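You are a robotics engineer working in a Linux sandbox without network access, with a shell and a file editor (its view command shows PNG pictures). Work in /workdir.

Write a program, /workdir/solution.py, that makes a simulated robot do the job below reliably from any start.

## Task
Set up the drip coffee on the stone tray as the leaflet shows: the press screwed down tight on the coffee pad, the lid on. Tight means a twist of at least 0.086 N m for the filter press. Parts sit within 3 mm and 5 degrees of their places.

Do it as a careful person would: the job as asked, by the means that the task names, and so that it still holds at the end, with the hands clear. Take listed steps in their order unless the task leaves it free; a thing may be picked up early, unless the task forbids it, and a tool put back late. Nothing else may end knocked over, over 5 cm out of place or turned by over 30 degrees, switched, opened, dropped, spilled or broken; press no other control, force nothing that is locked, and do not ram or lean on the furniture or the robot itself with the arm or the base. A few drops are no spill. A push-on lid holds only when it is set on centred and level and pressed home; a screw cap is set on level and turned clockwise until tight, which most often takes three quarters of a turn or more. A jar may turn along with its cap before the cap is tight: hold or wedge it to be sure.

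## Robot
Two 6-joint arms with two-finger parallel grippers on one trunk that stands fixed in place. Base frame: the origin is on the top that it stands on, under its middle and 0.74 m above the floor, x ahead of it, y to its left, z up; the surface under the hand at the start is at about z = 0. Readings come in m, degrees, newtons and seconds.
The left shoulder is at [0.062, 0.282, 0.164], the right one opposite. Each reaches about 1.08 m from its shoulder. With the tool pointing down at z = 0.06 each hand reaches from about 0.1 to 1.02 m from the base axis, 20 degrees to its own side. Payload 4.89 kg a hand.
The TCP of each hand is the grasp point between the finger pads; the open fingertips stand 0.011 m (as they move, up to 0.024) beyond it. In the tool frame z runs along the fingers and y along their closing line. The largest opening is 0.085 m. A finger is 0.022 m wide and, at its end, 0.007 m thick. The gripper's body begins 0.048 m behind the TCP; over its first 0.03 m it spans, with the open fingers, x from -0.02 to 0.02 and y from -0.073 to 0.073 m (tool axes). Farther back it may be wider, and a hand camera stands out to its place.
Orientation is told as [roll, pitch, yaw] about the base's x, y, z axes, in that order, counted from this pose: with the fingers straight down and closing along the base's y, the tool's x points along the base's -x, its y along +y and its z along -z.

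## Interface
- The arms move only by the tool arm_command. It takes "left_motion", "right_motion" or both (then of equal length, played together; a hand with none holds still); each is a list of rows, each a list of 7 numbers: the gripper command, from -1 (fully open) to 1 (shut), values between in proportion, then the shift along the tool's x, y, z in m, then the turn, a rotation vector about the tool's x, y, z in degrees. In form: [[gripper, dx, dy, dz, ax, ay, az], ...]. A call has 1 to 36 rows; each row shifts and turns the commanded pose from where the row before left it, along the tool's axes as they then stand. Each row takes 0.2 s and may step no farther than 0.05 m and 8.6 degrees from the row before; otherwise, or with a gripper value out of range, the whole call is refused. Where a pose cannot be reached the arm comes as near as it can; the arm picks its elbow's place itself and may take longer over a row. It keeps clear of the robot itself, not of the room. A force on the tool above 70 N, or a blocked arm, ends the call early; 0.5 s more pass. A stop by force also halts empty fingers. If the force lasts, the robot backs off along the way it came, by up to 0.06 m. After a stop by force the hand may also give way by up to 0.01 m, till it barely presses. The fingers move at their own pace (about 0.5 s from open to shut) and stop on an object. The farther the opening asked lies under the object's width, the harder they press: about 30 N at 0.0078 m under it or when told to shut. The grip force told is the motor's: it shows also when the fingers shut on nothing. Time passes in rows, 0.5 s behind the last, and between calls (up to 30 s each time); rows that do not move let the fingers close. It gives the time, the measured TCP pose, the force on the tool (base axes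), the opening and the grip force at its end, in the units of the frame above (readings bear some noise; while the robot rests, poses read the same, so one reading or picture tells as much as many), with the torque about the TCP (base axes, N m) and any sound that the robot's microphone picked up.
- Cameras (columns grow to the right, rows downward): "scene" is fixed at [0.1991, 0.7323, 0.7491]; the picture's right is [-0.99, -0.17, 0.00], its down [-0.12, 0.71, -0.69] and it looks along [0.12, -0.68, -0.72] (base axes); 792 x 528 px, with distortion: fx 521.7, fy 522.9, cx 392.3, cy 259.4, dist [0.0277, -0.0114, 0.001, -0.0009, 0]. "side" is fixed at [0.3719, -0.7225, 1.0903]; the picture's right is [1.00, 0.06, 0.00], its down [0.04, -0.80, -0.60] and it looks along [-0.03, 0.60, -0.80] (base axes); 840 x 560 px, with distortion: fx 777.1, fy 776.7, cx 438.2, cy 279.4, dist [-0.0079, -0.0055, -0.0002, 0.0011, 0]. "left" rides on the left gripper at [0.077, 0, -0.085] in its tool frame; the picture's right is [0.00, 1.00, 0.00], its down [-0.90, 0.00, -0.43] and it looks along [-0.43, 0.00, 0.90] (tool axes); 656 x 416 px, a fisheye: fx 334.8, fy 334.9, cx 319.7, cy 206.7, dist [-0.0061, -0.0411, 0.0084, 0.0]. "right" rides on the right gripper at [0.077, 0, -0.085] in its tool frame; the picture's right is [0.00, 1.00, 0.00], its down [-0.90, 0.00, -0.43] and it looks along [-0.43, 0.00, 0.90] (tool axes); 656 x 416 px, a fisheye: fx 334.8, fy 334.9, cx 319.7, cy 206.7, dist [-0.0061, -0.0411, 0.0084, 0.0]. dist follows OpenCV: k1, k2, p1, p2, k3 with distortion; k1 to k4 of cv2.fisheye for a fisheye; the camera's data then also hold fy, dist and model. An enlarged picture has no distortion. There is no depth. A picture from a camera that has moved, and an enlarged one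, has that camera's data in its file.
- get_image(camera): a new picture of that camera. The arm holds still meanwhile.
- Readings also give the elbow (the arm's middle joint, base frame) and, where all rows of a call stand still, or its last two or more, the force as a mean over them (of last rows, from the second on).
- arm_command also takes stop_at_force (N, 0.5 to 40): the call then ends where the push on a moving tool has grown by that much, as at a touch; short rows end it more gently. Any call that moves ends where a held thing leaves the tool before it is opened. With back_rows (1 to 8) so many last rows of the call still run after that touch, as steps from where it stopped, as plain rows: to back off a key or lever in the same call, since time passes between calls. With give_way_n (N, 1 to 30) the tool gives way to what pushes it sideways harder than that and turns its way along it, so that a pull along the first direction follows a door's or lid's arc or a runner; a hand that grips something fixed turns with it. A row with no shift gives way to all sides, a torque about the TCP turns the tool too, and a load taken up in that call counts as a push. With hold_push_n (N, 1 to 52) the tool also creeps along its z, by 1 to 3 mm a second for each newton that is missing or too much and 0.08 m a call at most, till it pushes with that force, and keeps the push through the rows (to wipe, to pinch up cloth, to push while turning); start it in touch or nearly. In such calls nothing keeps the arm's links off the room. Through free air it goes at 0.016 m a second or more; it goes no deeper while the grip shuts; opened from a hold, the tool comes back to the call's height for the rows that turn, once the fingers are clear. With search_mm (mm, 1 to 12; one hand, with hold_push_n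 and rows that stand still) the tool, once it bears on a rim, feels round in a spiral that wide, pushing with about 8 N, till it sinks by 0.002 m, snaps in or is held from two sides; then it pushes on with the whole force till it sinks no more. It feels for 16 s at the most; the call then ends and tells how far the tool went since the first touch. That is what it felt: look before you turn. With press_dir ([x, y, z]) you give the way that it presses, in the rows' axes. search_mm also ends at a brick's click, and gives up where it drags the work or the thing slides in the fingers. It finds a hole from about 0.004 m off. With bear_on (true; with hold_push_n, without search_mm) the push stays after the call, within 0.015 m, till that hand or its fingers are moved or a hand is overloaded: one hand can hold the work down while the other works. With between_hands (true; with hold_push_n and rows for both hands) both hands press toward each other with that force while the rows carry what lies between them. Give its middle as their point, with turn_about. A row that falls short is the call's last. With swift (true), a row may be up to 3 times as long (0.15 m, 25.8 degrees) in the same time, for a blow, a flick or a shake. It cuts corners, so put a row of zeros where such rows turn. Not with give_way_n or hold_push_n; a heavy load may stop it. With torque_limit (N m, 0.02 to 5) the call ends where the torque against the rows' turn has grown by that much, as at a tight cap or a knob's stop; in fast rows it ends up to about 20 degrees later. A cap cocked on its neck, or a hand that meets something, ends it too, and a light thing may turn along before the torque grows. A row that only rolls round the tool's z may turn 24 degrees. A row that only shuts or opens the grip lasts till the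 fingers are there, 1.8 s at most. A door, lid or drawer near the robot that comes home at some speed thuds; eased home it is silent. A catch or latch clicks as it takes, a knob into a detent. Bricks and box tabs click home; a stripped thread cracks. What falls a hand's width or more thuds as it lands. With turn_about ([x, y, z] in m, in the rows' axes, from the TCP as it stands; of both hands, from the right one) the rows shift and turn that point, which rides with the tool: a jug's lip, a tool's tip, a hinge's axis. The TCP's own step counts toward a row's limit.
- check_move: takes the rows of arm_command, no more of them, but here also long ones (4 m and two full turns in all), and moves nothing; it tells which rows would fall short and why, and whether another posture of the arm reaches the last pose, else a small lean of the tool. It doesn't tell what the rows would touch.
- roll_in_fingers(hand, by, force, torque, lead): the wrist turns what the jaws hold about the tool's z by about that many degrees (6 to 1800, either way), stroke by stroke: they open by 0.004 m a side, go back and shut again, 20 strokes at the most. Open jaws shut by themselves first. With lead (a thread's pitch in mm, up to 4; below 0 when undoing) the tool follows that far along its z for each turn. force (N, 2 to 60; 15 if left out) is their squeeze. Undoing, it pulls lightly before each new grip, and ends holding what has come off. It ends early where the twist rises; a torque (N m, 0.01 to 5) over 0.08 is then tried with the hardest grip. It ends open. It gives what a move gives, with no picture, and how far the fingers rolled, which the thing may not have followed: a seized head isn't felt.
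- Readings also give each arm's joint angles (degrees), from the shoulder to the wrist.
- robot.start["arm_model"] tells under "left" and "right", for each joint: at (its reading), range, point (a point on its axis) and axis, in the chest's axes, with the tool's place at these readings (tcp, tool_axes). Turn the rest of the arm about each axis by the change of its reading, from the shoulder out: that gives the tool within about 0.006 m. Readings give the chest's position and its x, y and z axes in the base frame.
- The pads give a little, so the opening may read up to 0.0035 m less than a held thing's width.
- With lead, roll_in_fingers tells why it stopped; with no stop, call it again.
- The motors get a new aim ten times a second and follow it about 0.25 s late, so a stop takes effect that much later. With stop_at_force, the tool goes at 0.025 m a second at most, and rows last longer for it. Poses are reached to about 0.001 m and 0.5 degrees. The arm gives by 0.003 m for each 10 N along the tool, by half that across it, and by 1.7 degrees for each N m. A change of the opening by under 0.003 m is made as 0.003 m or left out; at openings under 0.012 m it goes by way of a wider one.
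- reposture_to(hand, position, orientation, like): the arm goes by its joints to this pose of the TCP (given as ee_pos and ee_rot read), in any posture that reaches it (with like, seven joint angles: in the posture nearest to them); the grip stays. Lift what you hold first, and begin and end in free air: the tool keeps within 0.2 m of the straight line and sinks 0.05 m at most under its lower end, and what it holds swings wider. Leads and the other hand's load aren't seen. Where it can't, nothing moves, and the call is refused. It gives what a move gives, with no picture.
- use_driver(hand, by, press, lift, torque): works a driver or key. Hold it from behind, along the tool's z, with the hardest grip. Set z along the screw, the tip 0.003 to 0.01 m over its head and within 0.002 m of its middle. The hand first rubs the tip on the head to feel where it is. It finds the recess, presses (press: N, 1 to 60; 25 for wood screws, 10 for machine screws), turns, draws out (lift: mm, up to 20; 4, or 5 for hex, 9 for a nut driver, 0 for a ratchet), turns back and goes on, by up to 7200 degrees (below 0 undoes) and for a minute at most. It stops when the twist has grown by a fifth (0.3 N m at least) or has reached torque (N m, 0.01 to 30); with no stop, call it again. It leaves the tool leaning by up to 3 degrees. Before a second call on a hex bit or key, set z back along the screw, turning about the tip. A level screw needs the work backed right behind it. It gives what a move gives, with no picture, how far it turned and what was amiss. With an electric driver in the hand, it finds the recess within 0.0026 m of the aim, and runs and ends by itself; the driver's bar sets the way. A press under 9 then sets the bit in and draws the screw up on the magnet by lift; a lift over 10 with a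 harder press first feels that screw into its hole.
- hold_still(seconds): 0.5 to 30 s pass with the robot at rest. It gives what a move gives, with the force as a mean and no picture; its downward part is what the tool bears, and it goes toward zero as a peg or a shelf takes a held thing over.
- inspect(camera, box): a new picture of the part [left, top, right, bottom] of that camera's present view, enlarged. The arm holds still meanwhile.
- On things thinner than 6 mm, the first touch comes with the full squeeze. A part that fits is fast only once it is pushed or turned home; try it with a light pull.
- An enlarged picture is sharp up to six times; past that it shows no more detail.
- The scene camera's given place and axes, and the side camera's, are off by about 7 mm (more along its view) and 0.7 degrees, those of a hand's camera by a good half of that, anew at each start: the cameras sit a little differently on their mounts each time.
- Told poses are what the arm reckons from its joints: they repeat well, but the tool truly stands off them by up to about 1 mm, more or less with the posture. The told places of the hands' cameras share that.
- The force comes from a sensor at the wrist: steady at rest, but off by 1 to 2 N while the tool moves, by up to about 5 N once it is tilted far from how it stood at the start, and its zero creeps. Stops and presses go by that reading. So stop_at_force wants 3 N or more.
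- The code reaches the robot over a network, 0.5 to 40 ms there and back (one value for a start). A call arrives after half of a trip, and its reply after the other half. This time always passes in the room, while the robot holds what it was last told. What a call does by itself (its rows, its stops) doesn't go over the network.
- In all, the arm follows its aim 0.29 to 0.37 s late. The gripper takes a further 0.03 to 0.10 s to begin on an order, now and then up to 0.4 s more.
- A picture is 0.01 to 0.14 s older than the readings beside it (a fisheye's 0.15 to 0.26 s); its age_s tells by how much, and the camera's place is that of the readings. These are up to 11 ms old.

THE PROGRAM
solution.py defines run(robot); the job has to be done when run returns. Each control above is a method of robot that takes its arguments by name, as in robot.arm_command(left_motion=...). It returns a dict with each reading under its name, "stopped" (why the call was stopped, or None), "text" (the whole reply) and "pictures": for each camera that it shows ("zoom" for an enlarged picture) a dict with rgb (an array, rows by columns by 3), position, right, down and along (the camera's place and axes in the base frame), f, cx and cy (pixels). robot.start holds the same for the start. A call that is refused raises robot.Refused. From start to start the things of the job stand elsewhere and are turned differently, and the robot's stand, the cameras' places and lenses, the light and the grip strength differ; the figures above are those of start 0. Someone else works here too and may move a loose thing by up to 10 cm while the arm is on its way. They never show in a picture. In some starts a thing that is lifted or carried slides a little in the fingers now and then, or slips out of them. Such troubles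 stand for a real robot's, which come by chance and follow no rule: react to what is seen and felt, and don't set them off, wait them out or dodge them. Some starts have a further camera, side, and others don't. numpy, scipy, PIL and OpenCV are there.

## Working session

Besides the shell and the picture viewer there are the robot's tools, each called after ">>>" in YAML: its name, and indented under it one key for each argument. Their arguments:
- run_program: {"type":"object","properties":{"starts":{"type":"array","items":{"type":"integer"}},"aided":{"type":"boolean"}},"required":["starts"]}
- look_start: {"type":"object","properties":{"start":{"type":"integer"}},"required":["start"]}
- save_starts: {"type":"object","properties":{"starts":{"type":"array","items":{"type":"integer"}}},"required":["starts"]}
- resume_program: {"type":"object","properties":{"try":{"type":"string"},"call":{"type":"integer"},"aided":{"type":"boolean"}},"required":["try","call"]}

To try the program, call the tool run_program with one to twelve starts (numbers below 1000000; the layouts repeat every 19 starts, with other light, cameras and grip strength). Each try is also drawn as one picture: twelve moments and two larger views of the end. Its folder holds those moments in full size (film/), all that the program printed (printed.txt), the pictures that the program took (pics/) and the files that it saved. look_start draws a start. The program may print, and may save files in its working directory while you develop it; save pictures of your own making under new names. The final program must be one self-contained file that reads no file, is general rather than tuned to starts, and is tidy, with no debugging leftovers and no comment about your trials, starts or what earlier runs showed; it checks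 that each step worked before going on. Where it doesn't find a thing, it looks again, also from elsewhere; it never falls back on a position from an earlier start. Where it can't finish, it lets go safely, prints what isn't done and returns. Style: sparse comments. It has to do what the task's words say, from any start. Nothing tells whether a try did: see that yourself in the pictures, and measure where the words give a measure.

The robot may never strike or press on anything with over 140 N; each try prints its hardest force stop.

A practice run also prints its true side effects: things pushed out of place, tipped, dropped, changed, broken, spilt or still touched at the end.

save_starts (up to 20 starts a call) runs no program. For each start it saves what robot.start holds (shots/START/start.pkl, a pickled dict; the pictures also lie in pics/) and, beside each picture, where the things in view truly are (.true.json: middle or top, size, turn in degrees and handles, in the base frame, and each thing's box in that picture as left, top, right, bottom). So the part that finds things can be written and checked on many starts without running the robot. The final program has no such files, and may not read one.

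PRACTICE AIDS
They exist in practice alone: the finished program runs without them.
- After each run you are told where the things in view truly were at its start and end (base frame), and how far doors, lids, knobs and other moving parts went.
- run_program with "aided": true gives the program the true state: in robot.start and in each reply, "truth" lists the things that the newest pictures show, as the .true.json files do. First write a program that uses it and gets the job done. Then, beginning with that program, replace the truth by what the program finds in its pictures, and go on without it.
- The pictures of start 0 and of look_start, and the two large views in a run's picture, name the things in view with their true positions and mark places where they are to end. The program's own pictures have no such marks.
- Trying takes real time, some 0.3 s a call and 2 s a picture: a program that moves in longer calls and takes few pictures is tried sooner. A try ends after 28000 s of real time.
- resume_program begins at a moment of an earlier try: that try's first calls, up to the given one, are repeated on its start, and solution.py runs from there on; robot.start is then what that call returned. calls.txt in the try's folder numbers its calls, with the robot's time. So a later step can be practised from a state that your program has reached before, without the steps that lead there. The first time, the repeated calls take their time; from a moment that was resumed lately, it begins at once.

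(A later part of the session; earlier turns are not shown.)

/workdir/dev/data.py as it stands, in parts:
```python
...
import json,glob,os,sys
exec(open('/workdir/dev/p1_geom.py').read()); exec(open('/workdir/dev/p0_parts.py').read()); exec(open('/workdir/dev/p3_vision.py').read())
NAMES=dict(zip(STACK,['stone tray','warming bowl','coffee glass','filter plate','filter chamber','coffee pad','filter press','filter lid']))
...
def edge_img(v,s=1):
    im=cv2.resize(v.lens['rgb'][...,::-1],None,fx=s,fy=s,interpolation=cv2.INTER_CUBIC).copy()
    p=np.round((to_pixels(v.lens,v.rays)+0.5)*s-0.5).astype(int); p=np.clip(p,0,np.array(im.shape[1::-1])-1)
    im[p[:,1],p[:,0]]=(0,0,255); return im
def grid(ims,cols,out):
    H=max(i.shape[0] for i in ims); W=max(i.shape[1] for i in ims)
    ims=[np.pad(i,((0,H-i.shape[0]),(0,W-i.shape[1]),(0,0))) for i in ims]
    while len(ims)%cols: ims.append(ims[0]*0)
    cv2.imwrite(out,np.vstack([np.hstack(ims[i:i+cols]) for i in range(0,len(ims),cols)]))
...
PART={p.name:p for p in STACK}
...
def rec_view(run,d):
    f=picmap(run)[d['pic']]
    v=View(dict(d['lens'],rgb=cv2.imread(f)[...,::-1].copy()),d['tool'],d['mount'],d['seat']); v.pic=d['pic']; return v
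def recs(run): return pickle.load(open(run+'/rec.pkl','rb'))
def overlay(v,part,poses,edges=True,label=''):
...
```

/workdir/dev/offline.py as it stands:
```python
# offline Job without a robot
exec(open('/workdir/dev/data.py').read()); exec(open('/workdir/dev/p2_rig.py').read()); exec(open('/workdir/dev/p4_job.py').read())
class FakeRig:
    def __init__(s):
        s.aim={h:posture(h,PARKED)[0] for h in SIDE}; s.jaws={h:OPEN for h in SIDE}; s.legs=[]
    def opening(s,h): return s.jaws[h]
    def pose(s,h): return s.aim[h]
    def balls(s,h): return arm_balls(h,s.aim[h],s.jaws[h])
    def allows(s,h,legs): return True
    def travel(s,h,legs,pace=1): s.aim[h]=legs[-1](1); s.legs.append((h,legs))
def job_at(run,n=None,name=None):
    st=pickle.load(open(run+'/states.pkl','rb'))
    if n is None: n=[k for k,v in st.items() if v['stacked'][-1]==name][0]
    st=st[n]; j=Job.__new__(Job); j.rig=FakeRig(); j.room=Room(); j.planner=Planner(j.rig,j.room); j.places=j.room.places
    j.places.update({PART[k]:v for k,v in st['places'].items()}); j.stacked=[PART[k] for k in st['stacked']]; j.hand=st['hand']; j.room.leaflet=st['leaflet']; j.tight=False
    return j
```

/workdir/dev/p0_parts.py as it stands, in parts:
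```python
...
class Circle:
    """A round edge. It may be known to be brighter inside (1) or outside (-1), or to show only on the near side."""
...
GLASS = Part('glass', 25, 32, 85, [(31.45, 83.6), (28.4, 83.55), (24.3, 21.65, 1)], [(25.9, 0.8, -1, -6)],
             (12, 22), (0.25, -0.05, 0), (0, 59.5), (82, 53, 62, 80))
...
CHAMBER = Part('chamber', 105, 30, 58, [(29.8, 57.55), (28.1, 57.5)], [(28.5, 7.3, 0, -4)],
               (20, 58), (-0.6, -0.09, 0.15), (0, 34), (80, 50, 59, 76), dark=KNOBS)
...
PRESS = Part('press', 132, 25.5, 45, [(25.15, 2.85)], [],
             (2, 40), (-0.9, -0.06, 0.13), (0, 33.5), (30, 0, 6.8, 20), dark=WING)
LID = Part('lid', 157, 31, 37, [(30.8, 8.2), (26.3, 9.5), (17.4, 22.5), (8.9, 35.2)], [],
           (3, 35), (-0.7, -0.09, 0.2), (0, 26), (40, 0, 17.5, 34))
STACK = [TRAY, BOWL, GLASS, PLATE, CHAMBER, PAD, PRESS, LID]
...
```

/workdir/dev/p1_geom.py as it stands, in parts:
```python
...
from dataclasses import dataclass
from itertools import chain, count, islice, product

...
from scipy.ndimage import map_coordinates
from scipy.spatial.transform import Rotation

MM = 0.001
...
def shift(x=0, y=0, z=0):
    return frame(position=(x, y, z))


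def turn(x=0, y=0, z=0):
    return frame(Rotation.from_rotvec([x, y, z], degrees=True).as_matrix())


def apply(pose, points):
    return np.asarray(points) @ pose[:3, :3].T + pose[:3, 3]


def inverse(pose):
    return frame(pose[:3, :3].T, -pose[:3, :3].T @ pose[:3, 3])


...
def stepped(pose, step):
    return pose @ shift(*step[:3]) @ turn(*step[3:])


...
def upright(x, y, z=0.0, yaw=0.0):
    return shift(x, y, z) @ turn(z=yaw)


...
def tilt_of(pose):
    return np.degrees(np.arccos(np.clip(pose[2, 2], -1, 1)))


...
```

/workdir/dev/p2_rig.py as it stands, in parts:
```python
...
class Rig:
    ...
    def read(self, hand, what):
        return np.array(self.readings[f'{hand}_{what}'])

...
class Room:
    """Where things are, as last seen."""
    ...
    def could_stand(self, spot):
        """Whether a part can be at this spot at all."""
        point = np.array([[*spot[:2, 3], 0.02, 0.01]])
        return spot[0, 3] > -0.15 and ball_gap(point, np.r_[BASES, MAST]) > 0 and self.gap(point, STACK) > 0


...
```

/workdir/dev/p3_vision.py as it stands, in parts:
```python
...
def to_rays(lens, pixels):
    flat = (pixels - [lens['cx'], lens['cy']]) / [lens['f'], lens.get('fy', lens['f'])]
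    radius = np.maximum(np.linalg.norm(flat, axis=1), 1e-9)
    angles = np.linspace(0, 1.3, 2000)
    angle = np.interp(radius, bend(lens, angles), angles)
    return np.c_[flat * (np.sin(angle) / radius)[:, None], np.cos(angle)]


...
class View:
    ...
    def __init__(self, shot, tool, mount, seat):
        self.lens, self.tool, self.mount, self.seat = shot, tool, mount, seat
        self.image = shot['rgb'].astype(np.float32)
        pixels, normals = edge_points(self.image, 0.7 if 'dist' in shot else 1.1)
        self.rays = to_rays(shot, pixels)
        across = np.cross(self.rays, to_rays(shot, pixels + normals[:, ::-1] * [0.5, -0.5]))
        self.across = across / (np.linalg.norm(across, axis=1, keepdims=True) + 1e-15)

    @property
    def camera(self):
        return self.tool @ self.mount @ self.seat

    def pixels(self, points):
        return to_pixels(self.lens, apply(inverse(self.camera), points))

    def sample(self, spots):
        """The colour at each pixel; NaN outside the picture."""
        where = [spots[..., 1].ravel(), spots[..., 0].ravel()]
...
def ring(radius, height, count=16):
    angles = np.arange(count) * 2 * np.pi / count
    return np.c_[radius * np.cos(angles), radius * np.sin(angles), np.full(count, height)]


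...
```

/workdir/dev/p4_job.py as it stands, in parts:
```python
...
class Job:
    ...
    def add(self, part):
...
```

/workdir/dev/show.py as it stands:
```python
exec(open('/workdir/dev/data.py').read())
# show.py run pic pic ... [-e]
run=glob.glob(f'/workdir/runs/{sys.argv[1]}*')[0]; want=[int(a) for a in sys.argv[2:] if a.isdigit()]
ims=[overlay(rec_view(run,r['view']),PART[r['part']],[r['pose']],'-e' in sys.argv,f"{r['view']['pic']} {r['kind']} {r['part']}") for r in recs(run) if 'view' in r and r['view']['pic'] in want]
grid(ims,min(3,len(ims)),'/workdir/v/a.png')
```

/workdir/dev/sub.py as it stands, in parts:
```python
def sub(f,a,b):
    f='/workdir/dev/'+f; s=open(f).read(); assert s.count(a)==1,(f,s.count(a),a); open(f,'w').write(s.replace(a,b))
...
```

View /workdir/v/a.png

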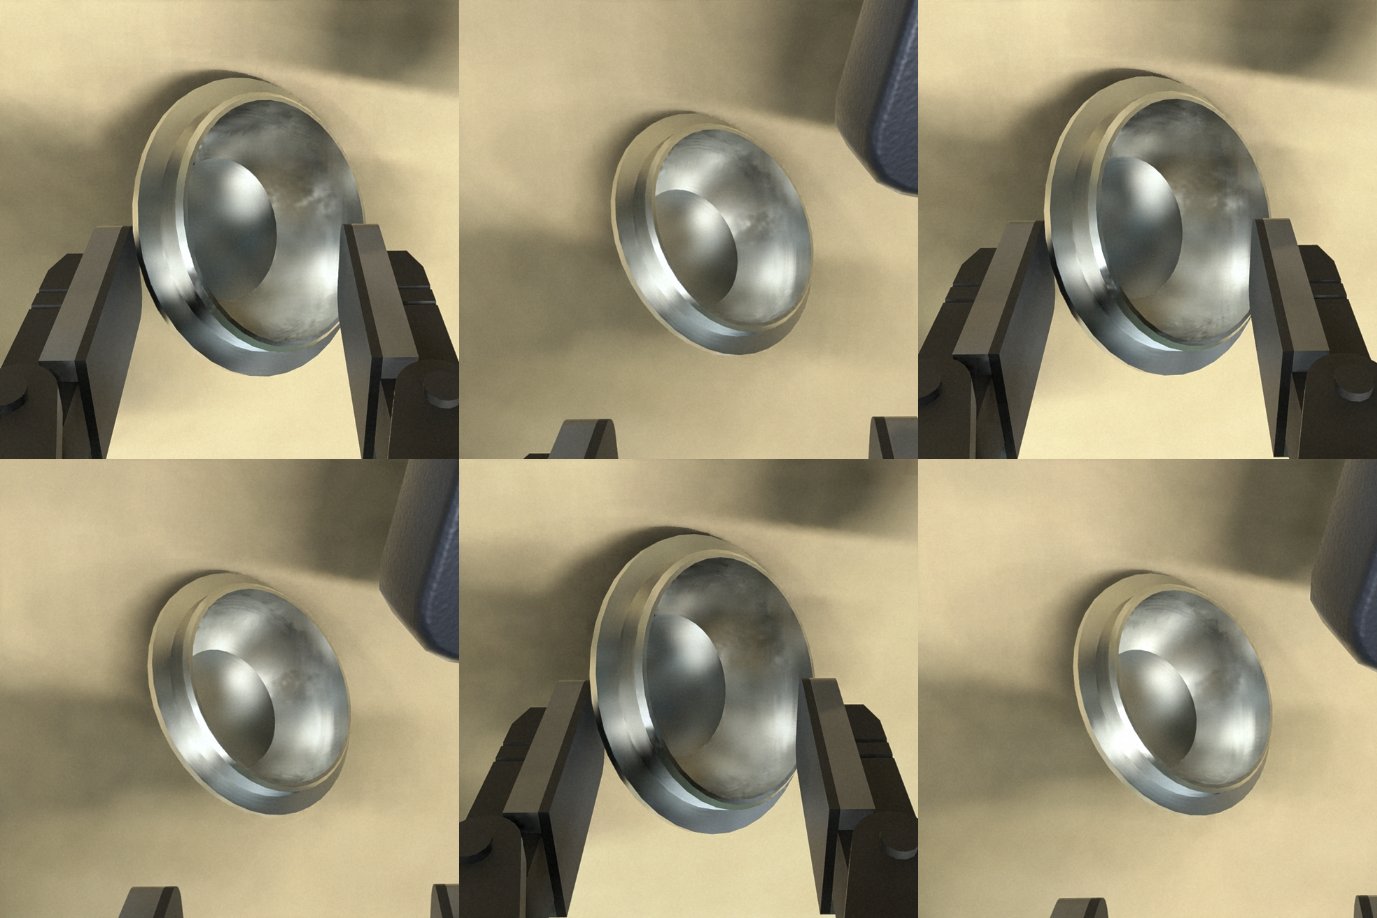

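```bash
cd /workdir; cat > dev/lying.py <<'E'
from scipy.spatial import cKDTree
def unit(vectors):
    return vectors / (np.linalg.norm(vectors, axis=-1, keepdims=True) + 1e-15)

LY={GLASS:(86,26,[(31.45,83.6),(28.4,83.55),(24.3,21.65),(23.5,10),(25.9,0.8)]),
    CHAMBER:(89,28.5,[(29.8,57.55),(28.1,57.5),(28.5,7.3),(24.5,0.5)]),
    PRESS:(114,23,[(25.15,2.85),(25.15,0)]),
    LID:(128,29,[(30.8,8.2),(25.5,0),(24,0)])}
for p,(t,z,c) in LY.items(): p.lying=shift(z=z*MM)@turn(y=t); p.flank=[Circle(*x) for x in c]

def lying_spots(views, part, cell=3*MM):
    bins = [np.arange(-0.15, 0.75, cell), np.arange(-0.7, 0.8, cell)]
    found=[]
    for heading in range(0, 360, 10):
        pose = turn(z=heading) @ part.lying
        spots = []
        for view in views:
            eye, (rays, normals) = view.camera[:3, 3], np.array([view.rays, view.across]) @ view.camera[:3, :3].T
            spokes = unit(normals - np.outer(normals @ pose[:3, 2], pose[:3, 2]))
            for circle, way in product(part.flank, (1, -1)):
                rim = apply(pose, [0, 0, circle.height]) + way * circle.radius * spokes
                spots.append(eye + rays * (rim[:, 2:] - eye[2]) / np.minimum(rays[:, 2:], -0.05) - rim)
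        votes = np.histogram2d(*np.concatenate(spots).T[:2], bins)[0]
        votes = cv2.GaussianBlur(votes, (0, 0), 0.8) - cv2.GaussianBlur(votes, (0, 0), 2.5)
        found.append(votes)
    found=np.array(found)
    from scipy.ndimage import maximum_filter
    peaks=np.argwhere((found==maximum_filter(found,5,mode='wrap'))&(found>0))
    for h,i,j in peaks[np.argsort(-found[tuple(peaks.T)])]:
        yield upright(bins[0][i]+cell/2,bins[1][j]+cell/2,0,10*h)@part.lying, found[h,i,j]

def tree(view):
    if not hasattr(view,'tree'): view.tree=cKDTree(np.r_[np.c_[view.rays,0.02*view.across],np.c_[view.rays,-0.02*view.across]])
    return view.tree

def laid_on(views, circles, pose):
    points = np.concatenate([ring(circle.radius, circle.height, 36) for circle in circles])
    tangents = np.cross([0, 0, 1], points)
    for reach in (0.016, 0.012, 0.009, 0.007, 0.005, 0.004, 0.004, 0.004):
        rows = []; shares=[]
        for view in views:
            into = inverse(view.camera) @ pose
            at = apply(into, points)
            across = unit(np.cross(at, tangents @ into[:3, :3].T))
            gaps, which = tree(view).query(np.c_[unit(at), 0.02 * across], distance_upper_bound=reach)
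            met = gaps < reach
            normals = view.across[which[met] % len(view.rays)]
            errors = (at[met] * normals).sum(1)
            normals = normals @ into[:3, :3]
            rows.append(np.c_[normals, np.radians(np.cross(points[met], normals)), errors]); shares.append(met.mean())
        rows = np.concatenate(rows) / MM
        slope, error = rows[:, :6], rows[:, 6]
        weighted = slope.T / (1 + (error / (reach*150)) ** 2)
        pose = stepped(pose, -np.linalg.solve(weighted @ slope + np.diag([1e6]*3+[0.3]*3), weighted @ error))
    return pose, np.array(shares)
E
cat > /tmp/a.py <<'E'
exec(open('/workdir/dev/offline.py').read()); exec(open('/workdir/dev/lying.py').read())
import time
for run in ['runs/017_start22','runs/019_start29','runs/017_start33']+sorted(glob.glob('runs/018*')):
    for r in recs(run):
        if r['kind']!='survey': continue
        for part in LY:
            t=r['truth'][NAMES[part]]
            if t['tilt']<60: continue
            views=[rec_view(run,d) for d in r['views']]
            room=Room(); room.leaflet=r['leaflet']; c=np.array(t['centre'])
            others=[(np.array(x['centre']),p) for p in STACK if p is not part for x in [r['truth'][NAMES[p]]]]
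            def free(s):
                m=s@shift(z=part.height/2); return room.could_stand(m) and all(np.hypot(*(m[:2,3]-o[:2]))>p.radius+0.015 for o,p in others)
            t0=time.time(); out=[]
            for s,v in islice((sv for sv in lying_spots(views,part) if free(sv[0])),15):
                p,sh=laid_on(views,part.flank,s); m=apply(p,[0,0,part.height/2])
                out.append((np.sort(sh)[-3:].mean(),len(out),v,np.round((m-c)*1000),tilt_of(p),np.degrees(np.arctan2(p[1,2],p[0,2]))))
            out.sort(key=lambda o:-o[0])
            print(run[5:],part.name,t['tilt'],len(views),'%.1fs'%(time.time()-t0))
            bad=[o for o in out if np.linalg.norm(o[3])>40]
            for o in out[:2]+bad[:1]: print('     share %.2f rank %d votes %.1f'%o[:3],o[3],'tilt %.0f head %.0f'%o[4:])
E
python3 /tmp/a.py
```

```text
017_start22 glass 86 3 2.0s
     share 0.12 rank 3 votes 20.8 [245. -89.   4.] tilt 85 head 99
     share 0.12 rank 6 votes 18.6 [237. -93.   1.] tilt 85 head 90
     share 0.12 rank 3 votes 20.8 [245. -89.   4.] tilt 85 head 99
017_start22 glass 86 8 4.0s
     share 0.15 rank 7 votes 17.2 [234. -96.  -2.] tilt 86 head 92
     share 0.14 rank 8 votes 17.0 [420. 171.  -3.] tilt 84 head 122
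     share 0.15 rank 7 votes 17.2 [234. -96.  -2.] tilt 86 head 92
017_start22 glass 86 8 4.5s
     share 0.14 rank 12 votes 22.9 [219. -93.  -2.] tilt 86 head 72
     share 0.13 rank 3 votes 28.9 [215. 243.  -3.] tilt 87 head -19
     share 0.14 rank 12 votes 22.9 [219. -93.  -2.] tilt 86 head 72
017_start22 glass 86 8 3.7s
     share 0.19 rank 0 votes 28.7 [215. -88.  -2.] tilt 84 head 67
     share 0.17 rank 3 votes 24.7 [211. -84.  -0.] tilt 83 head 61
     share 0.19 rank 0 votes 28.7 [215. -88.  -2.] tilt 84 head 67
019_start29 glass 86 3 1.7s
     share 0.26 rank 1 votes 28.6 [-0.  1.  3.] tilt 85 head -149
     share 0.15 rank 3 votes 22.5 [-91. -42.   5.] tilt 83 head 32
     share 0.15 rank 3 votes 22.5 [-91. -42.   5.] tilt 83 head 32
019_start29 glass 86 8 3.4s
     share 0.28 rank 0 votes 43.8 [-2. -2.  1.] tilt 86 head -149
     share 0.15 rank 2 votes 21.4 [49. 26.  0.] tilt 83 head 28
     share 0.15 rank 2 votes 21.4 [49. 26.  0.] tilt 83 head 28
019_start29 glass 86 8 3.6s
     share 0.25 rank 0 votes 42.1 [-1. -1.  0.] tilt 86 head -150
     share 0.14 rank 1 votes 39.7 [-198.  117.    6.] tilt 85 head -8
     share 0.14 rank 1 votes 39.7 [-198.  117.    6.] tilt 85 head -8
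019_start29 glass 86 8 3.2s
     share 0.26 rank 0 votes 45.7 [-1. -2.  0.] tilt 86 head -149
     share 0.18 rank 9 votes 23.5 [-159.  239.   -2.] tilt 86 head -69
     share 0.18 rank 9 votes 23.5 [-159.  239.   -2.] tilt 86 head -69
018_start36 glass 86 8 3.6s
     share 0.24 rank 10 votes 16.4 [119. 344.   2.] tilt 86 head 90
     share 0.24 rank 0 votes 37.0 [1. 3. 4.] tilt 87 head 43
     share 0.24 rank 10 votes 16.4 [119. 344.   2.] tilt 86 head 90
018_start36 press 117 8 1.7s
     share 0.40 rank 0 votes 31.5 [ 3. -1. -2.] tilt 117 head 151
     share 0.38 rank 13 votes 12.1 [-70.  59.   0.] tilt 118 head -88
     share 0.38 rank 13 votes 12.1 [-70.  59.   0.] tilt 118 head -88
018_start39 glass 86 8 3.7s
     share 0.24 rank 0 votes 40.2 [ 1. -1. -1.] tilt 87 head 51
     share 0.16 rank 7 votes 19.3 [-89. 327.   0.] tilt 88 head 179
     share 0.16 rank 7 votes 19.3 [-89. 327.   0.] tilt 88 head 179
018_start39 press 117 8 1.8s
     share 0.61 rank 0 votes 51.8 [-2. -2. -1.] tilt 118 head 148
     share 0.34 rank 5 votes 13.2 [23.  8. -2.] tilt 117 head 61
     share 0.32 rank 2 votes 14.7 [165. 148.   9.] tilt 109 head 83
018_start45 chamber 89 8 2.7s
     share 0.24 rank 14 votes 14.2 [19. 78.  5.] tilt 88 head -17
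     share 0.23 rank 2 votes 18.1 [0. 1. 0.] tilt 88 head 167
     share 0.24 rank 14 votes 14.2 [19. 78.  5.] tilt 88 head -17
018_start47 glass 86 8 3.7s
     share 0.19 rank 0 votes 26.8 [-0.  1. -1.] tilt 86 head -17
     share 0.18 rank 2 votes 23.6 [ 28. 504.  -3.] tilt 89 head -64
     share 0.18 rank 2 votes 23.6 [ 28. 504.  -3.] tilt 89 head -64
018_start47 press 107 8 1.8s
     share 0.45 rank 0 votes 38.4 [ 1.  0. -1.] tilt 110 head 157
     share 0.22 rank 9 votes 11.7 [ 31. -21.  -3.] tilt 108 head -43
     share 0.19 rank 3 votes 13.3 [-168.  181.   -5.] tilt 116 head -176
```

```bash
cd /workdir; cat > /tmp/b.py <<'E'
exec(open('/workdir/dev/offline.py').read()); exec(open('/workdir/dev/lying.py').read())
ims=[]
for run,part,k in [('runs/017_start22',GLASS,-1),('runs/019_start29',GLASS,-1),('runs/018_start47',GLASS,-1),('runs/018_start45',CHAMBER,-1),('runs/018_start47',PRESS,-1)]:
    r=[r for r in recs(run) if r['kind']=='survey'][k]; c=np.array(r['truth'][NAMES[part]]['centre']); print(run,c)
    row=[]
    for d in r['views']:
        v=rec_view(run,d); px=v.pixels(c[None])[0]
        if 30<px[0]<626 and 30<px[1]<386:
            im=edge_img(v,3); im=np.pad(im,((200,200),(200,200),(0,0))); x,y=(px*3+200).astype(int); row.append(im[y-140:y+140,x-150:x+150])
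    ims+=(row+[np.zeros((280,300,3),np.uint8)]*5)[:5]
grid(ims,5,'v/a.png')
E
python3 /tmp/b.py
```

```text
runs/017_start22 [ 0.031 -0.202  0.029]
runs/019_start29 [0.363 0.084 0.029]
runs/018_start47 [ 0.15  -0.273  0.029]
runs/018_start45 [0.292 0.105 0.029]
runs/018_start47 [ 0.238 -0.181  0.018]
```

View /workdir/v/a.png

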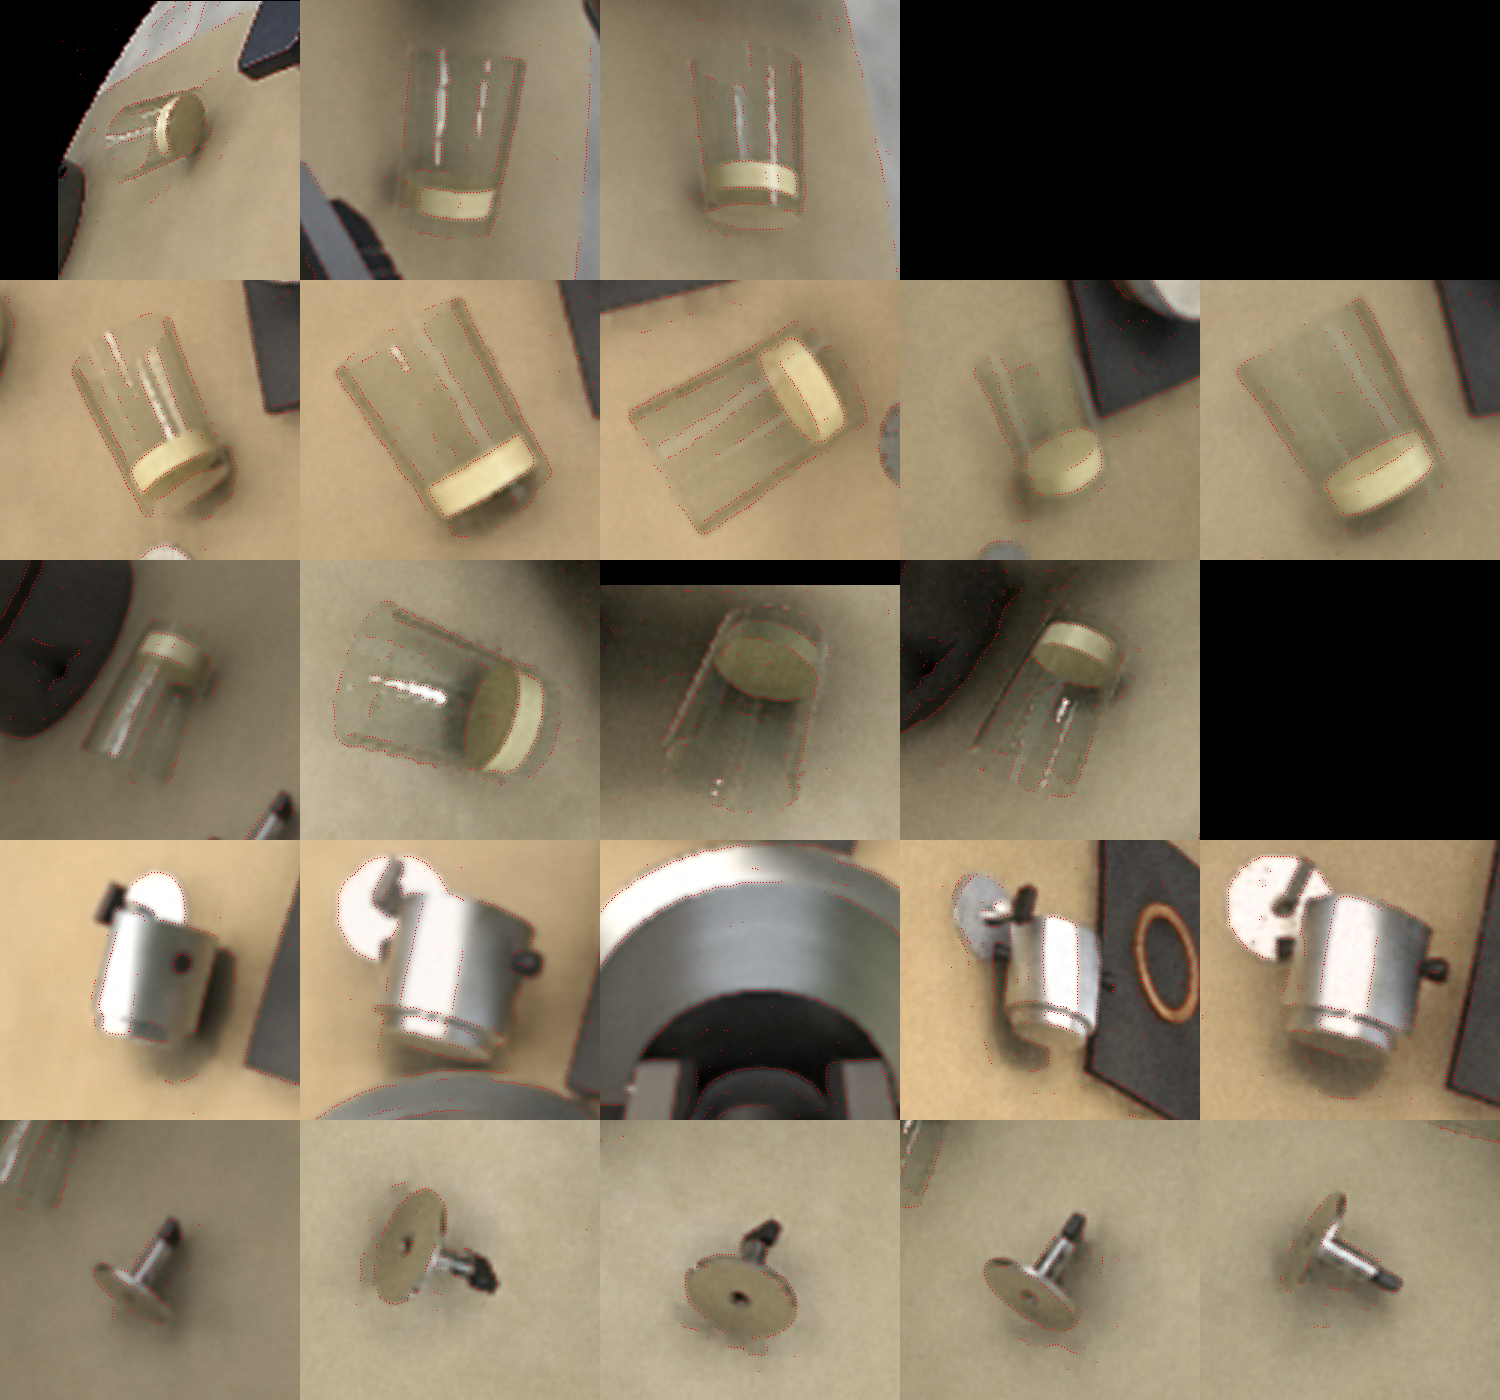

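```bash
cd /workdir; cat > /tmp/c.py <<'E'
exec(open('/workdir/dev/offline.py').read()); exec(open('/workdir/dev/lying.py').read())
def closes():
    for run in sorted(glob.glob('runs/018*')):
        for r in recs(run):
            if r['kind']=='close':
                part=PART[r['part']]; t=r['truth'][NAMES[part]]
                if t['tilt']>60 and not (run.endswith('39') and part is PRESS): yield run,part,t,[rec_view(run,d) for d in r['views']]
    run='runs/017_start33'; rs=[r for r in recs(run) if r.get('part')=='lid'][-4:]
    yield run,LID,rs[-1]['truth']['filter lid'],[rec_view(run,r['view']) for r in rs]
ims=[]
for run,part,t,views in closes():
    c=np.array(t['centre']); out=[]
    for s,v in islice(lying_spots(views,part),8):
        p,sh=laid_on(views,part.flank,s); m=apply(p,[0,0,part.height/2]); out.append((sh.mean(),len(out),v,np.round((m-c)*1000),tilt_of(p),p,sh))
    out.sort(key=lambda o:-o[0]); print(run,part.name,t['tilt'])
    for o in out[:3]: print('    %.2f rank %d votes %.0f'%o[:3],o[3],'tilt %.0f'%o[4],'z %.1f'%(o[5][2,3]*1000),np.round(o[6],2))
    p=out[0][5]
    # profile: silhouettes and rings in (r,h) space
    th=[];im=np.full((700,700,3),255,np.uint8); acc=np.zeros((500,260),np.float32)
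    for v in views:
        cam=inverse(p)@v.camera; C=cam[:3,3]; n=v.across@cam[:3,:3].T; ray=v.rays@cam[:3,:3].T
        tt=unit(np.c_[-n[:,1],n[:,0],0*n[:,0]]); k=-(tt@C)/((tt*ray).sum(1)+1e-12); ok=np.abs((tt*ray).sum(1))>0.25
        for hh in np.arange(-5,95,0.2):
            P=C+ray*((hh*MM-C[2])/ray[:,2])[:,None]; rad=np.hypot(*P.T[:2]); good=(np.abs((P*tt).sum(1))<0.06*rad)&(rad<0.05)&(np.abs(ray[:,2])>0.25)
            np.add.at(acc[int(round((hh+5)*5))],(rad[good]*5000).astype(int),1)
    acc=cv2.GaussianBlur(acc,(0,0),1); pk=np.argwhere((acc==cv2.dilate(acc,np.ones((7,7))))&(acc>0.2*acc.max()))
    print('    ',[(round(j/5+.1,1),round(i/5-5,1),int(acc[i,j])) for i,j in sorted(pk.tolist(),key=lambda q:-acc[tuple(q)])[:9]])
    for v in views[:2]:
        part.circles=part.flank; d=part.dark; part.dark=(); ims.append(cv2.resize(overlay(v,part,[p]),None,fx=.55,fy=.55,interpolation=cv2.INTER_AREA)); part.dark=d
grid(ims,4,'v/a.png')
E
python3 /tmp/c.py
```

```text
runs/018_start36 glass 86
    0.23 rank 0 votes 349 [ 1. -1. -2.] tilt 87 z 25.1 [0.26 0.28 0.21 0.18 0.22]
    0.11 rank 2 votes 137 [10.  9. -0.] tilt 88 z 27.2 [0.07 0.1  0.16 0.12 0.12]
    0.11 rank 1 votes 141 [ 1.  1. -1.] tilt 88 z 27.0 [0.11 0.11 0.12 0.14 0.07]
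     [(34.3, 82.0, 32), (30.9, 82.8, 29), (28.9, 84.0, 25), (28.1, 85.0, 25), (32.9, 83.4, 22), (23.3, 9.8, 21), (32.7, 81.6, 21), (25.5, 1.2, 20), (46.7, 8.4, 18)]
runs/018_start39 glass 86
    0.56 rank 0 votes 1287 [ 0.  0. -0.] tilt 86 z 25.8 [0.61 0.52 0.52 0.63 0.63 0.45]
    0.19 rank 1 votes 394 [-40. -50.  -3.] tilt 90 z 26.0 [0.24 0.2  0.19 0.17 0.23 0.12]
    0.15 rank 6 votes 200 [ 3.  1. -0.] tilt 88 z 26.8 [0.14 0.17 0.16 0.19 0.11 0.13]
     [(24.3, 21.8, 145), (30.7, 84.4, 116), (31.3, 83.6, 115), (23.5, 9.0, 112), (26.1, 0.8, 94), (28.1, 83.2, 81), (27.7, 25.8, 35), (27.3, 19.8, 34), (26.5, 24.6, 33)]
runs/018_start45 chamber 89
    0.34 rank 1 votes 478 [-0.  1. -0.] tilt 89 z 28.4 [0.57 0.4  0.38 0.4  0.07 0.22]
    0.25 rank 0 votes 479 [-1. -0. -0.] tilt 89 z 28.1 [0.49 0.28 0.31 0.31 0.02 0.12]
    0.21 rank 2 votes 381 [-55.  15.   1.] tilt 91 z 30.2 [0.44 0.29 0.16 0.15 0.05 0.18]
     [(29.1, 58.0, 119), (30.1, 57.2, 115), (27.9, 57.6, 88), (24.1, 0.6, 87), (29.1, 8.4, 65), (22.9, -0.4, 62), (24.1, 7.2, 59), (30.5, 7.4, 37), (37.5, 49.8, 27)]
runs/018_start47 glass 86
    0.24 rank 0 votes 334 [-0. -1. -1.] tilt 86 z 25.2 [0.33 0.16 0.25 0.22]
    0.11 rank 5 votes 104 [-20.   6.  -1.] tilt 87 z 25.6 [0.19 0.04 0.03 0.18]
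    0.09 rank 1 votes 155 [ 2. -1. -0.] tilt 87 z 26.3 [0.14 0.08 0.06 0.08]
     [(33.9, 82.2, 44), (30.9, 83.8, 30), (29.3, 84.6, 29), (46.1, 76.4, 27), (25.7, 0.8, 26), (37.9, 80.0, 26), (46.3, -3.6, 23), (46.5, -2.2, 22), (46.7, -1.0, 21)]
runs/018_start47 press 107
    0.63 rank 0 votes 484 [ 2. -1. -1.] tilt 111 z 24.7 [0.64 0.51 0.62 0.79 0.54 0.65]
    0.13 rank 2 votes 119 [10. -1. -4.] tilt 115 z 23.9 [0.25 0.14 0.08 0.04 0.08 0.21]
    0.13 rank 6 votes 81 [-10. -27.  -5.] tilt 116 z 23.0 [0.08 0.29 0.07 0.07 0.04 0.21]
     [(25.7, 2.2, 142), (25.1, -0.6, 66), (22.5, 3.2, 31), (28.9, -5.0, 28)]
runs/017_start33 lid 128
    0.61 rank 0 votes 1886 [ 1. -0.  0.] tilt 128 z 28.8 [0.48 0.75 0.46 0.74]
    0.33 rank 2 votes 718 [-13.  18.   1.] tilt 129 z 29.7 [0.11 0.57 0.09 0.56]
    0.31 rank 1 votes 747 [-4. 12. -1.] tilt 133 z 28.2 [0.17 0.44 0.26 0.39]
     [(30.7, 6.2, 358), (31.3, 7.0, 349), (24.9, 0.4, 342), (25.9, 1.2, 230), (16.1, 20.6, 86), (26.1, 6.2, 75), (33.5, 9.6, 72)]
```

View /workdir/v/a.png

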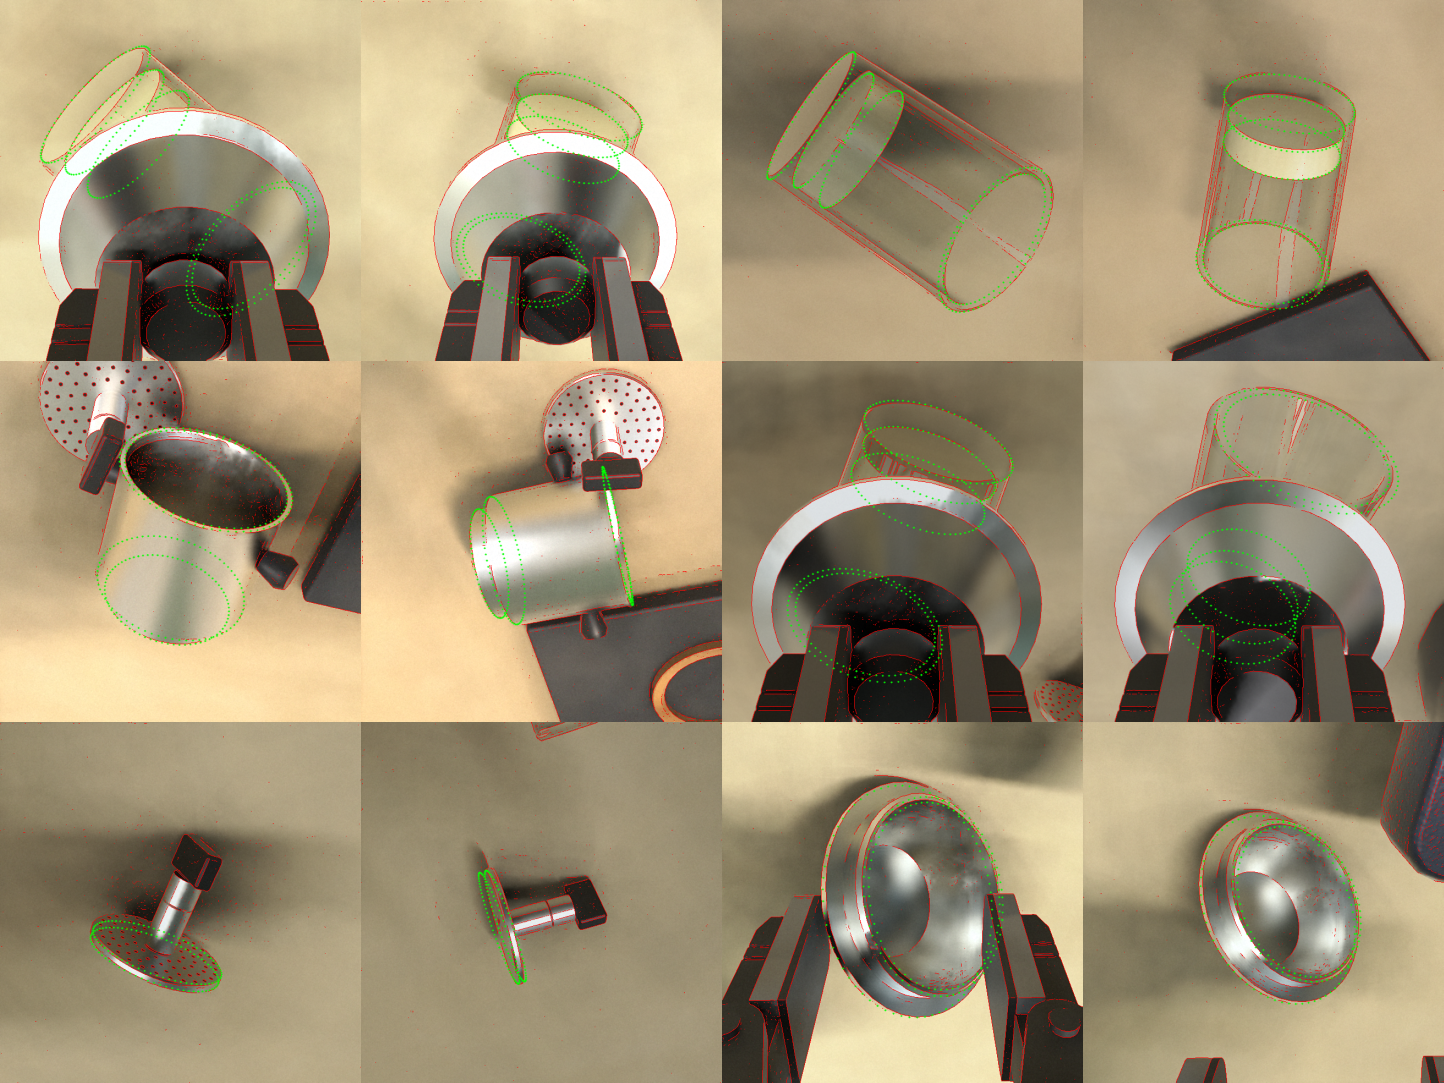

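```bash
cd /workdir; cp -r dev /tmp/dev_bak_019; cat dev/sub.py; cat >> dev/p0_parts.py <<'E'


class Fallen:
    """A part on its side: its pose there, the round edges and the wall that show, and where it can be taken."""

    def __init__(self, tilt, lift, circles, wall, waist):
        self.pose = shift(z=lift * MM) @ turn(y=tilt)
        self.circles = [Circle(*circle) for circle in circles]
        self.wall = np.linspace(*wall, 20) * MM
        self.waist = Circle(*waist)


FALLEN = {
    GLASS: Fallen(86, 26, [(31.3, 83.6), (24.3, 21.8), (23.5, 9), (26.1, 0.8)], [(26.2, 3), (31.3, 81)], (29.5, 52)),
    CHAMBER: Fallen(89, 28.5, [(29.8, 57.5), (28, 57.5), (28.7, 7.6), (23.8, 0.3)], [(28.8, 10), (29.7, 55)], (30, 57)),
    PRESS: Fallen(113, 23.5, [(25.3, 2.6), (25.3, 0.1)], [(5, 12), (5, 32)], (25.3, 1.5)),
    LID: Fallen(128, 29, [(30.8, 6.4), (30.8, 8.2), (26.1, 0.8), (25, 0.3)], [(26.3, 9.5), (17.4, 22.5)], (31, 7))}
E
python3 - <<'E'
exec(open('/workdir/dev/sub.py').read())
import os; os.chdir('/workdir/dev')
s=open('p3_vision.py').read()
s+='''

# ---------------------------------------------------------------- parts in any position

TWIST = 0.02  # the weight of an edge's direction against its place


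def spots_for(views, circles, rests):
    """Likely poses, best first: each rest is a pose that may be shifted over the table. Each edge votes."""
    cell = 3 * MM
    bins = np.arange(-0.15, 0.75, cell), np.arange(-0.7, 0.8, cell)
    peaks = []
    for rest in rests:
        spots = []
        for view in views:
            eye = view.camera[:3, 3]
            rays, normals = np.array([view.rays, view.across])[:, ::2] @ view.camera[:3, :3].T
            spokes = unit(normals - np.outer(normals @ rest[:3, 2], rest[:3, 2]))
            for circle, way in product(circles, (1, -1)):
                rim = apply(rest, [0, 0, circle.height]) + way * circle.radius * spokes
                spots.append(eye + rays * (rim[:, 2:] - eye[2]) / np.minimum(rays[:, 2:], -0.05) - rim)
        votes = np.histogram2d(*np.concatenate(spots).T[:2], bins)[0]
        votes = cv2.GaussianBlur(votes, (0, 0), 0.8) - cv2.GaussianBlur(votes, (0, 0), 2.5)
        for i, j in np.argwhere((votes == cv2.dilate(votes, np.ones((7, 7)))) & (votes > 0.2 * votes.max())):
            peaks.append((votes[i, j], bins[0][i] + cell / 2, bins[1][j] + cell / 2, rest))
    return (shift(x, y) @ rest for _, x, y, rest in sorted(peaks, key=lambda peak: -peak[0]))


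def contour(circles, wall, eye):
    """Points and tangents of the circles, and of the wall's outline as seen from the eye."""
    points = [ring(circle.radius, circle.height, 36) for circle in circles]
    tangents = [np.cross([0, 0, 1], each) for each in points]
    for side in (1, -1) * (wall is not None):
        angle = np.arctan2(eye[1], eye[0]) + side * np.arccos(min(1, wall[0, 0] / np.hypot(*eye[:2])))
        points.append(wall[:, [0, 0, 1]] * [np.cos(angle), np.sin(angle), 1])
        tangents.append(np.gradient(points[-1], axis=0))
    return np.concatenate(points), np.concatenate(tangents)


def laid_on(views, pose, circles, wall=None):
    """The nearest pose at which the contour lies on edges in all the views, and the share of it that does."""
    for reach in (0.016, 0.012, 0.009, 0.007, 0.005, 0.004, 0.004):
        rows, shares = [], []
        for view in views:
            into = inverse(view.camera) @ pose
            points, tangents = contour(circles, wall, inverse(into)[:3, 3])
            at = apply(into, points)
            across = unit(np.cross(at, tangents @ into[:3, :3].T))
            gaps, edges = view.tree.query(np.c_[unit(at), TWIST * across], distance_upper_bound=reach)
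            met = gaps < reach
            normals = view.across[edges[met] % len(view.rays)]
            errors, normals = (at[met] * normals).sum(1), normals @ into[:3, :3]
            rows.append(np.c_[normals, np.radians(np.cross(points[met], normals)), errors] / MM)
            shares.append(met.mean())
        *slope, error = np.concatenate(rows).T
        weighted = slope / (1 + (error / (150 * reach)) ** 2)
        stiffness = np.diag([1e6] * 3 + [0.3] * 3)
        pose = stepped(pose, -np.linalg.solve(weighted @ np.transpose(slope) + stiffness, weighted @ error))
    return np.mean(sorted(shares)[-3:]), pose
'''
s=s.replace('''    @property
    def camera(self):''','''    @cached_property
    def tree(self):
        return KDTree(np.concatenate([np.c_[self.rays, way * TWIST * self.across] for way in (1, -1)]))

    @property
    def camera(self):''')
s=s.replace('''        across = np.cross(self.rays, to_rays(shot, pixels + normals[:, ::-1] * [0.5, -0.5]))
        self.across = across / (np.linalg.norm(across, axis=1, keepdims=True) + 1e-15)
''','''        self.across = unit(np.cross(self.rays, to_rays(shot, pixels + normals[:, ::-1] * [0.5, -0.5])))
''')
open('p3_vision.py','w').write(s)
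s=open('p1_geom.py').read()
s=s.replace("from itertools","from functools import cached_property\nfrom itertools").replace("from scipy.spatial.transform","from scipy.spatial import KDTree\nfrom scipy.spatial.transform")
s=s.replace('''def apply(pose''','''def unit(vectors):
    return vectors / (np.linalg.norm(vectors, axis=-1, keepdims=True) + 1e-15)


def apply(pose''')
open('p1_geom.py','w').write(s)
E
rm dev/lying.py
cat > /tmp/a.py <<'E'
exec(open('/workdir/dev/offline.py').read())
import time
for run in ['runs/017_start22','runs/019_start29','runs/017_start33']+sorted(glob.glob('runs/018*')):
    for r in recs(run):
        if r['kind']!='survey': continue
        for part,F in FALLEN.items():
            t=r['truth'][NAMES[part]]
            if t['tilt']<60: continue
            views=[rec_view(run,d) for d in r['views']]
            room=Room(); room.leaflet=r['leaflet']; c=np.array(t['centre'])
            others=[(np.array(x['centre']),p) for p in STACK if p is not part for x in [r['truth'][NAMES[p]]]]
            def free(s):
                m=s@shift(z=part.height/2); return room.could_stand(m) and all(np.hypot(*(m[:2,3]-o[:2]))>p.radius+0.015 for o,p in others)
            t0=time.time(); out=[]
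            for s in islice(filter(free,spots_for(views,F.circles,[turn(z=h)@F.pose for h in range(0,360,10)])),100):
                sh,p=laid_on(views,s,F.circles,F.wall); m=apply(p,[0,0,part.height/2])
                out.append((sh,len(out),np.round((m-c)*1000),tilt_of(p),np.degrees(np.arctan2(p[1,2],p[0,2]))))
            out.sort(key=lambda o:-o[0])
            bad=[o for o in out if np.linalg.norm(o[2])>40]; good=[o for o in out if np.linalg.norm(o[2])<=40]
            print(run[5:],part.name,t['tilt'],len(views),'%.1fs'%(time.time()-t0),*[' | %.2f rank %d'%o[:2]+str(o[2])+' t%.0f h%.0f'%o[3:] for o in good[:1]+bad[:1]])
E
python3 /tmp/a.py
```

```text
def sub(f,a,b):
    f='/workdir/dev/'+f; s=open(f).read(); assert s.count(a)==1,(f,s.count(a),a); open(f,'w').write(s.replace(a,b))
def between(f,a,b,new):
    f='/workdir/dev/'+f; s=open(f).read(); i=s.index(a); k=s.index(b,i) if b else len(s); open(f,'w').write(s[:i]+new+s[k:])
017_start22 glass 86 3 1.7s  | 0.23 rank 3[-3.  4.  0.] t86 h-96  | 0.12 rank 0[376.  75.  -1.] t87 h158
017_start22 glass 86 8 4.0s  | 0.28 rank 25[-0. -1.  2.] t87 h-93  | 0.16 rank 44[291. 148.  -3.] t88 h-171
017_start22 glass 86 8 4.1s  | 0.18 rank 33[318. 286.  -4.] t86 h-163
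017_start22 glass 86 8 3.8s  | 0.15 rank 81[403. 196.  -2.] t86 h-74
019_start29 glass 86 3 1.7s  | 0.43 rank 3[-0. -0.  1.] t86 h-149  | 0.21 rank 2[47. 27. -1.] t90 h30
019_start29 glass 86 8 3.7s  | 0.39 rank 0[-1. -1. -1.] t87 h-149  | 0.19 rank 5[46. 33.  0.] t84 h33
019_start29 glass 86 8 4.0s  | 0.39 rank 0[-1. -1. -1.] t87 h-149  | 0.18 rank 6[-161.  237.   -7.] t90 h-70
019_start29 glass 86 8 3.6s  | 0.41 rank 0[-1. -1. -1.] t86 h-149  | 0.23 rank 88[45. 27. -5.] t94 h31
018_start36 glass 86 8 3.8s  | 0.30 rank 1[ 1.  1. -0.] t89 h43  | 0.18 rank 5[-17. 592.  -2.] t82 h-69
018_start36 press 117 8 2.7s  | 0.43 rank 0[ 1. -2.  1.] t116 h150  | 0.33 rank 45[ -7. 253.   6.] t116 h-89
018_start39 glass 86 8 4.0s  | 0.39 rank 0[ 1. -1. -0.] t85 h52  | 0.18 rank 54[105.  75.   2.] t83 h-89
018_start39 press 117 8 2.6s  | 0.40 rank 1[-2.  0. -2.] t118 h142  | 0.35 rank 30[   2. -319.    8.] t111 h-0
018_start45 chamber 89 8 3.7s  | 0.28 rank 1[0. 1. 0.] t88 h167  | 0.29 rank 24[ 40. 147.  -0.] t87 h-17
018_start47 glass 86 8 4.1s  | 0.28 rank 0[-1. -0. -1.] t86 h-18  | 0.26 rank 87[319. 201.  -2.] t88 h-92
018_start47 press 107 8 2.8s  | 0.43 rank 1[ 1.  0. -1.] t111 h157  | 0.31 rank 49[-47. 280.  -5.] t115 h-16
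```

```bash
cd /workdir; grep -E 'chamber' runs/019_start30/log.txt | cut -c1-170 | head -12; grep -E 'look .* lid' runs/017_start33/log.txt | cut -c1-150 | head -8; python3 dev/show.py 019_start30 $(grep -E 'look (approach|take_hold|check_load) . chamber' runs/019_start30/log.txt | head -4 | sed 's/\[ *\([0-9]*\).*/\1/')
```

```text
[ 38   49.7]      chamber (348.0 188.0 0.0 y0.0 t0.0) true(281 -11 0 y-79 t0)
[ 72   96.4]      chamber (276.0 -6.0 0.0 y0.0 t0.0) true(281 -11 0 y-79 t0)
[122  178.8]      chamber (278.0 -12.0 0.0 y0.0 t0.0) true(281 -11 0 y-79 t0)
[257  369.8] ==== add chamber
[261  374.0] grasps chamber 4 left (278.0 -12.0 53.1 y0.0 t0.0) 
[266  379.4] look approach l chamber (279.9 -10.5 0.2 y-79.4 t0.3) [0.76] true(281 -11 0 y-79 t0)
[266  379.4] grasps chamber 4 left (280.2 -10.5 53.3 y-79.4 t0.0) 
[270  384.2] look approach l chamber (280.2 -10.5 0.3 y-79.1 t0.4) [0.74] true(281 -11 0 y-79 t0)
[270  384.2] grasps chamber 4 left (280.1 -10.8 53.4 y-79.1 t0.0) 
[275  390.2] look take_hold l chamber (280.3 -10.7 0.1 y-79.4 t0.3) [0.74] true(281 -11 0 y-79 t0)
[280  397.4] look check_load l chamber (279.6 -10.8 88.0 y-79.0 t0.5) [0.75] true(280 -11 88 y-79 t0)
[288  406.8] look check_load l chamber (351.7 162.7 132.8 y-94.8 t0.1) [0.74] true(352 163 133 y-86 t0)
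[418  565.7] look approach r lid (57.2 -97.4 0.4 y-0.0 t0.2) [0.97] true(57 -97 0 y-163 t0)
[423  571.9] look pick_up r lid (57.4 -97.1 -0.2 y0.0 t0.2) [0.79] true(57 -97 0 y-163 t0)
[429  579.7] look check_load r lid (57.6 -97.3 103.8 y-0.0 t0.4) [0.6] true(57 -97 104 y-163 t0)
[440  592.5] look approach r lid (122.2 -28.2 8.3 y0.0 t5.2) [0.35] true(127 -33 -24 y-7 t129)
[445  599.0] look pick_up r lid None [0.22] true(126 -30 -24 y-7 t128)
[455  615.7] look approach r lid (122.7 -26.4 7.3 y-0.1 t8.4) [0.26] true(126 -30 -24 y-7 t128)
[460  621.9] look pick_up r lid (124.2 -19.0 12.3 y-0.7 t7.5) [0.27] true(126 -30 -24 y-7 t128)
[470  638.6] look approach r lid (123.5 -24.9 5.1 y-0.5 t11.3) [0.24] true(126 -30 -24 y-7 t128)
```

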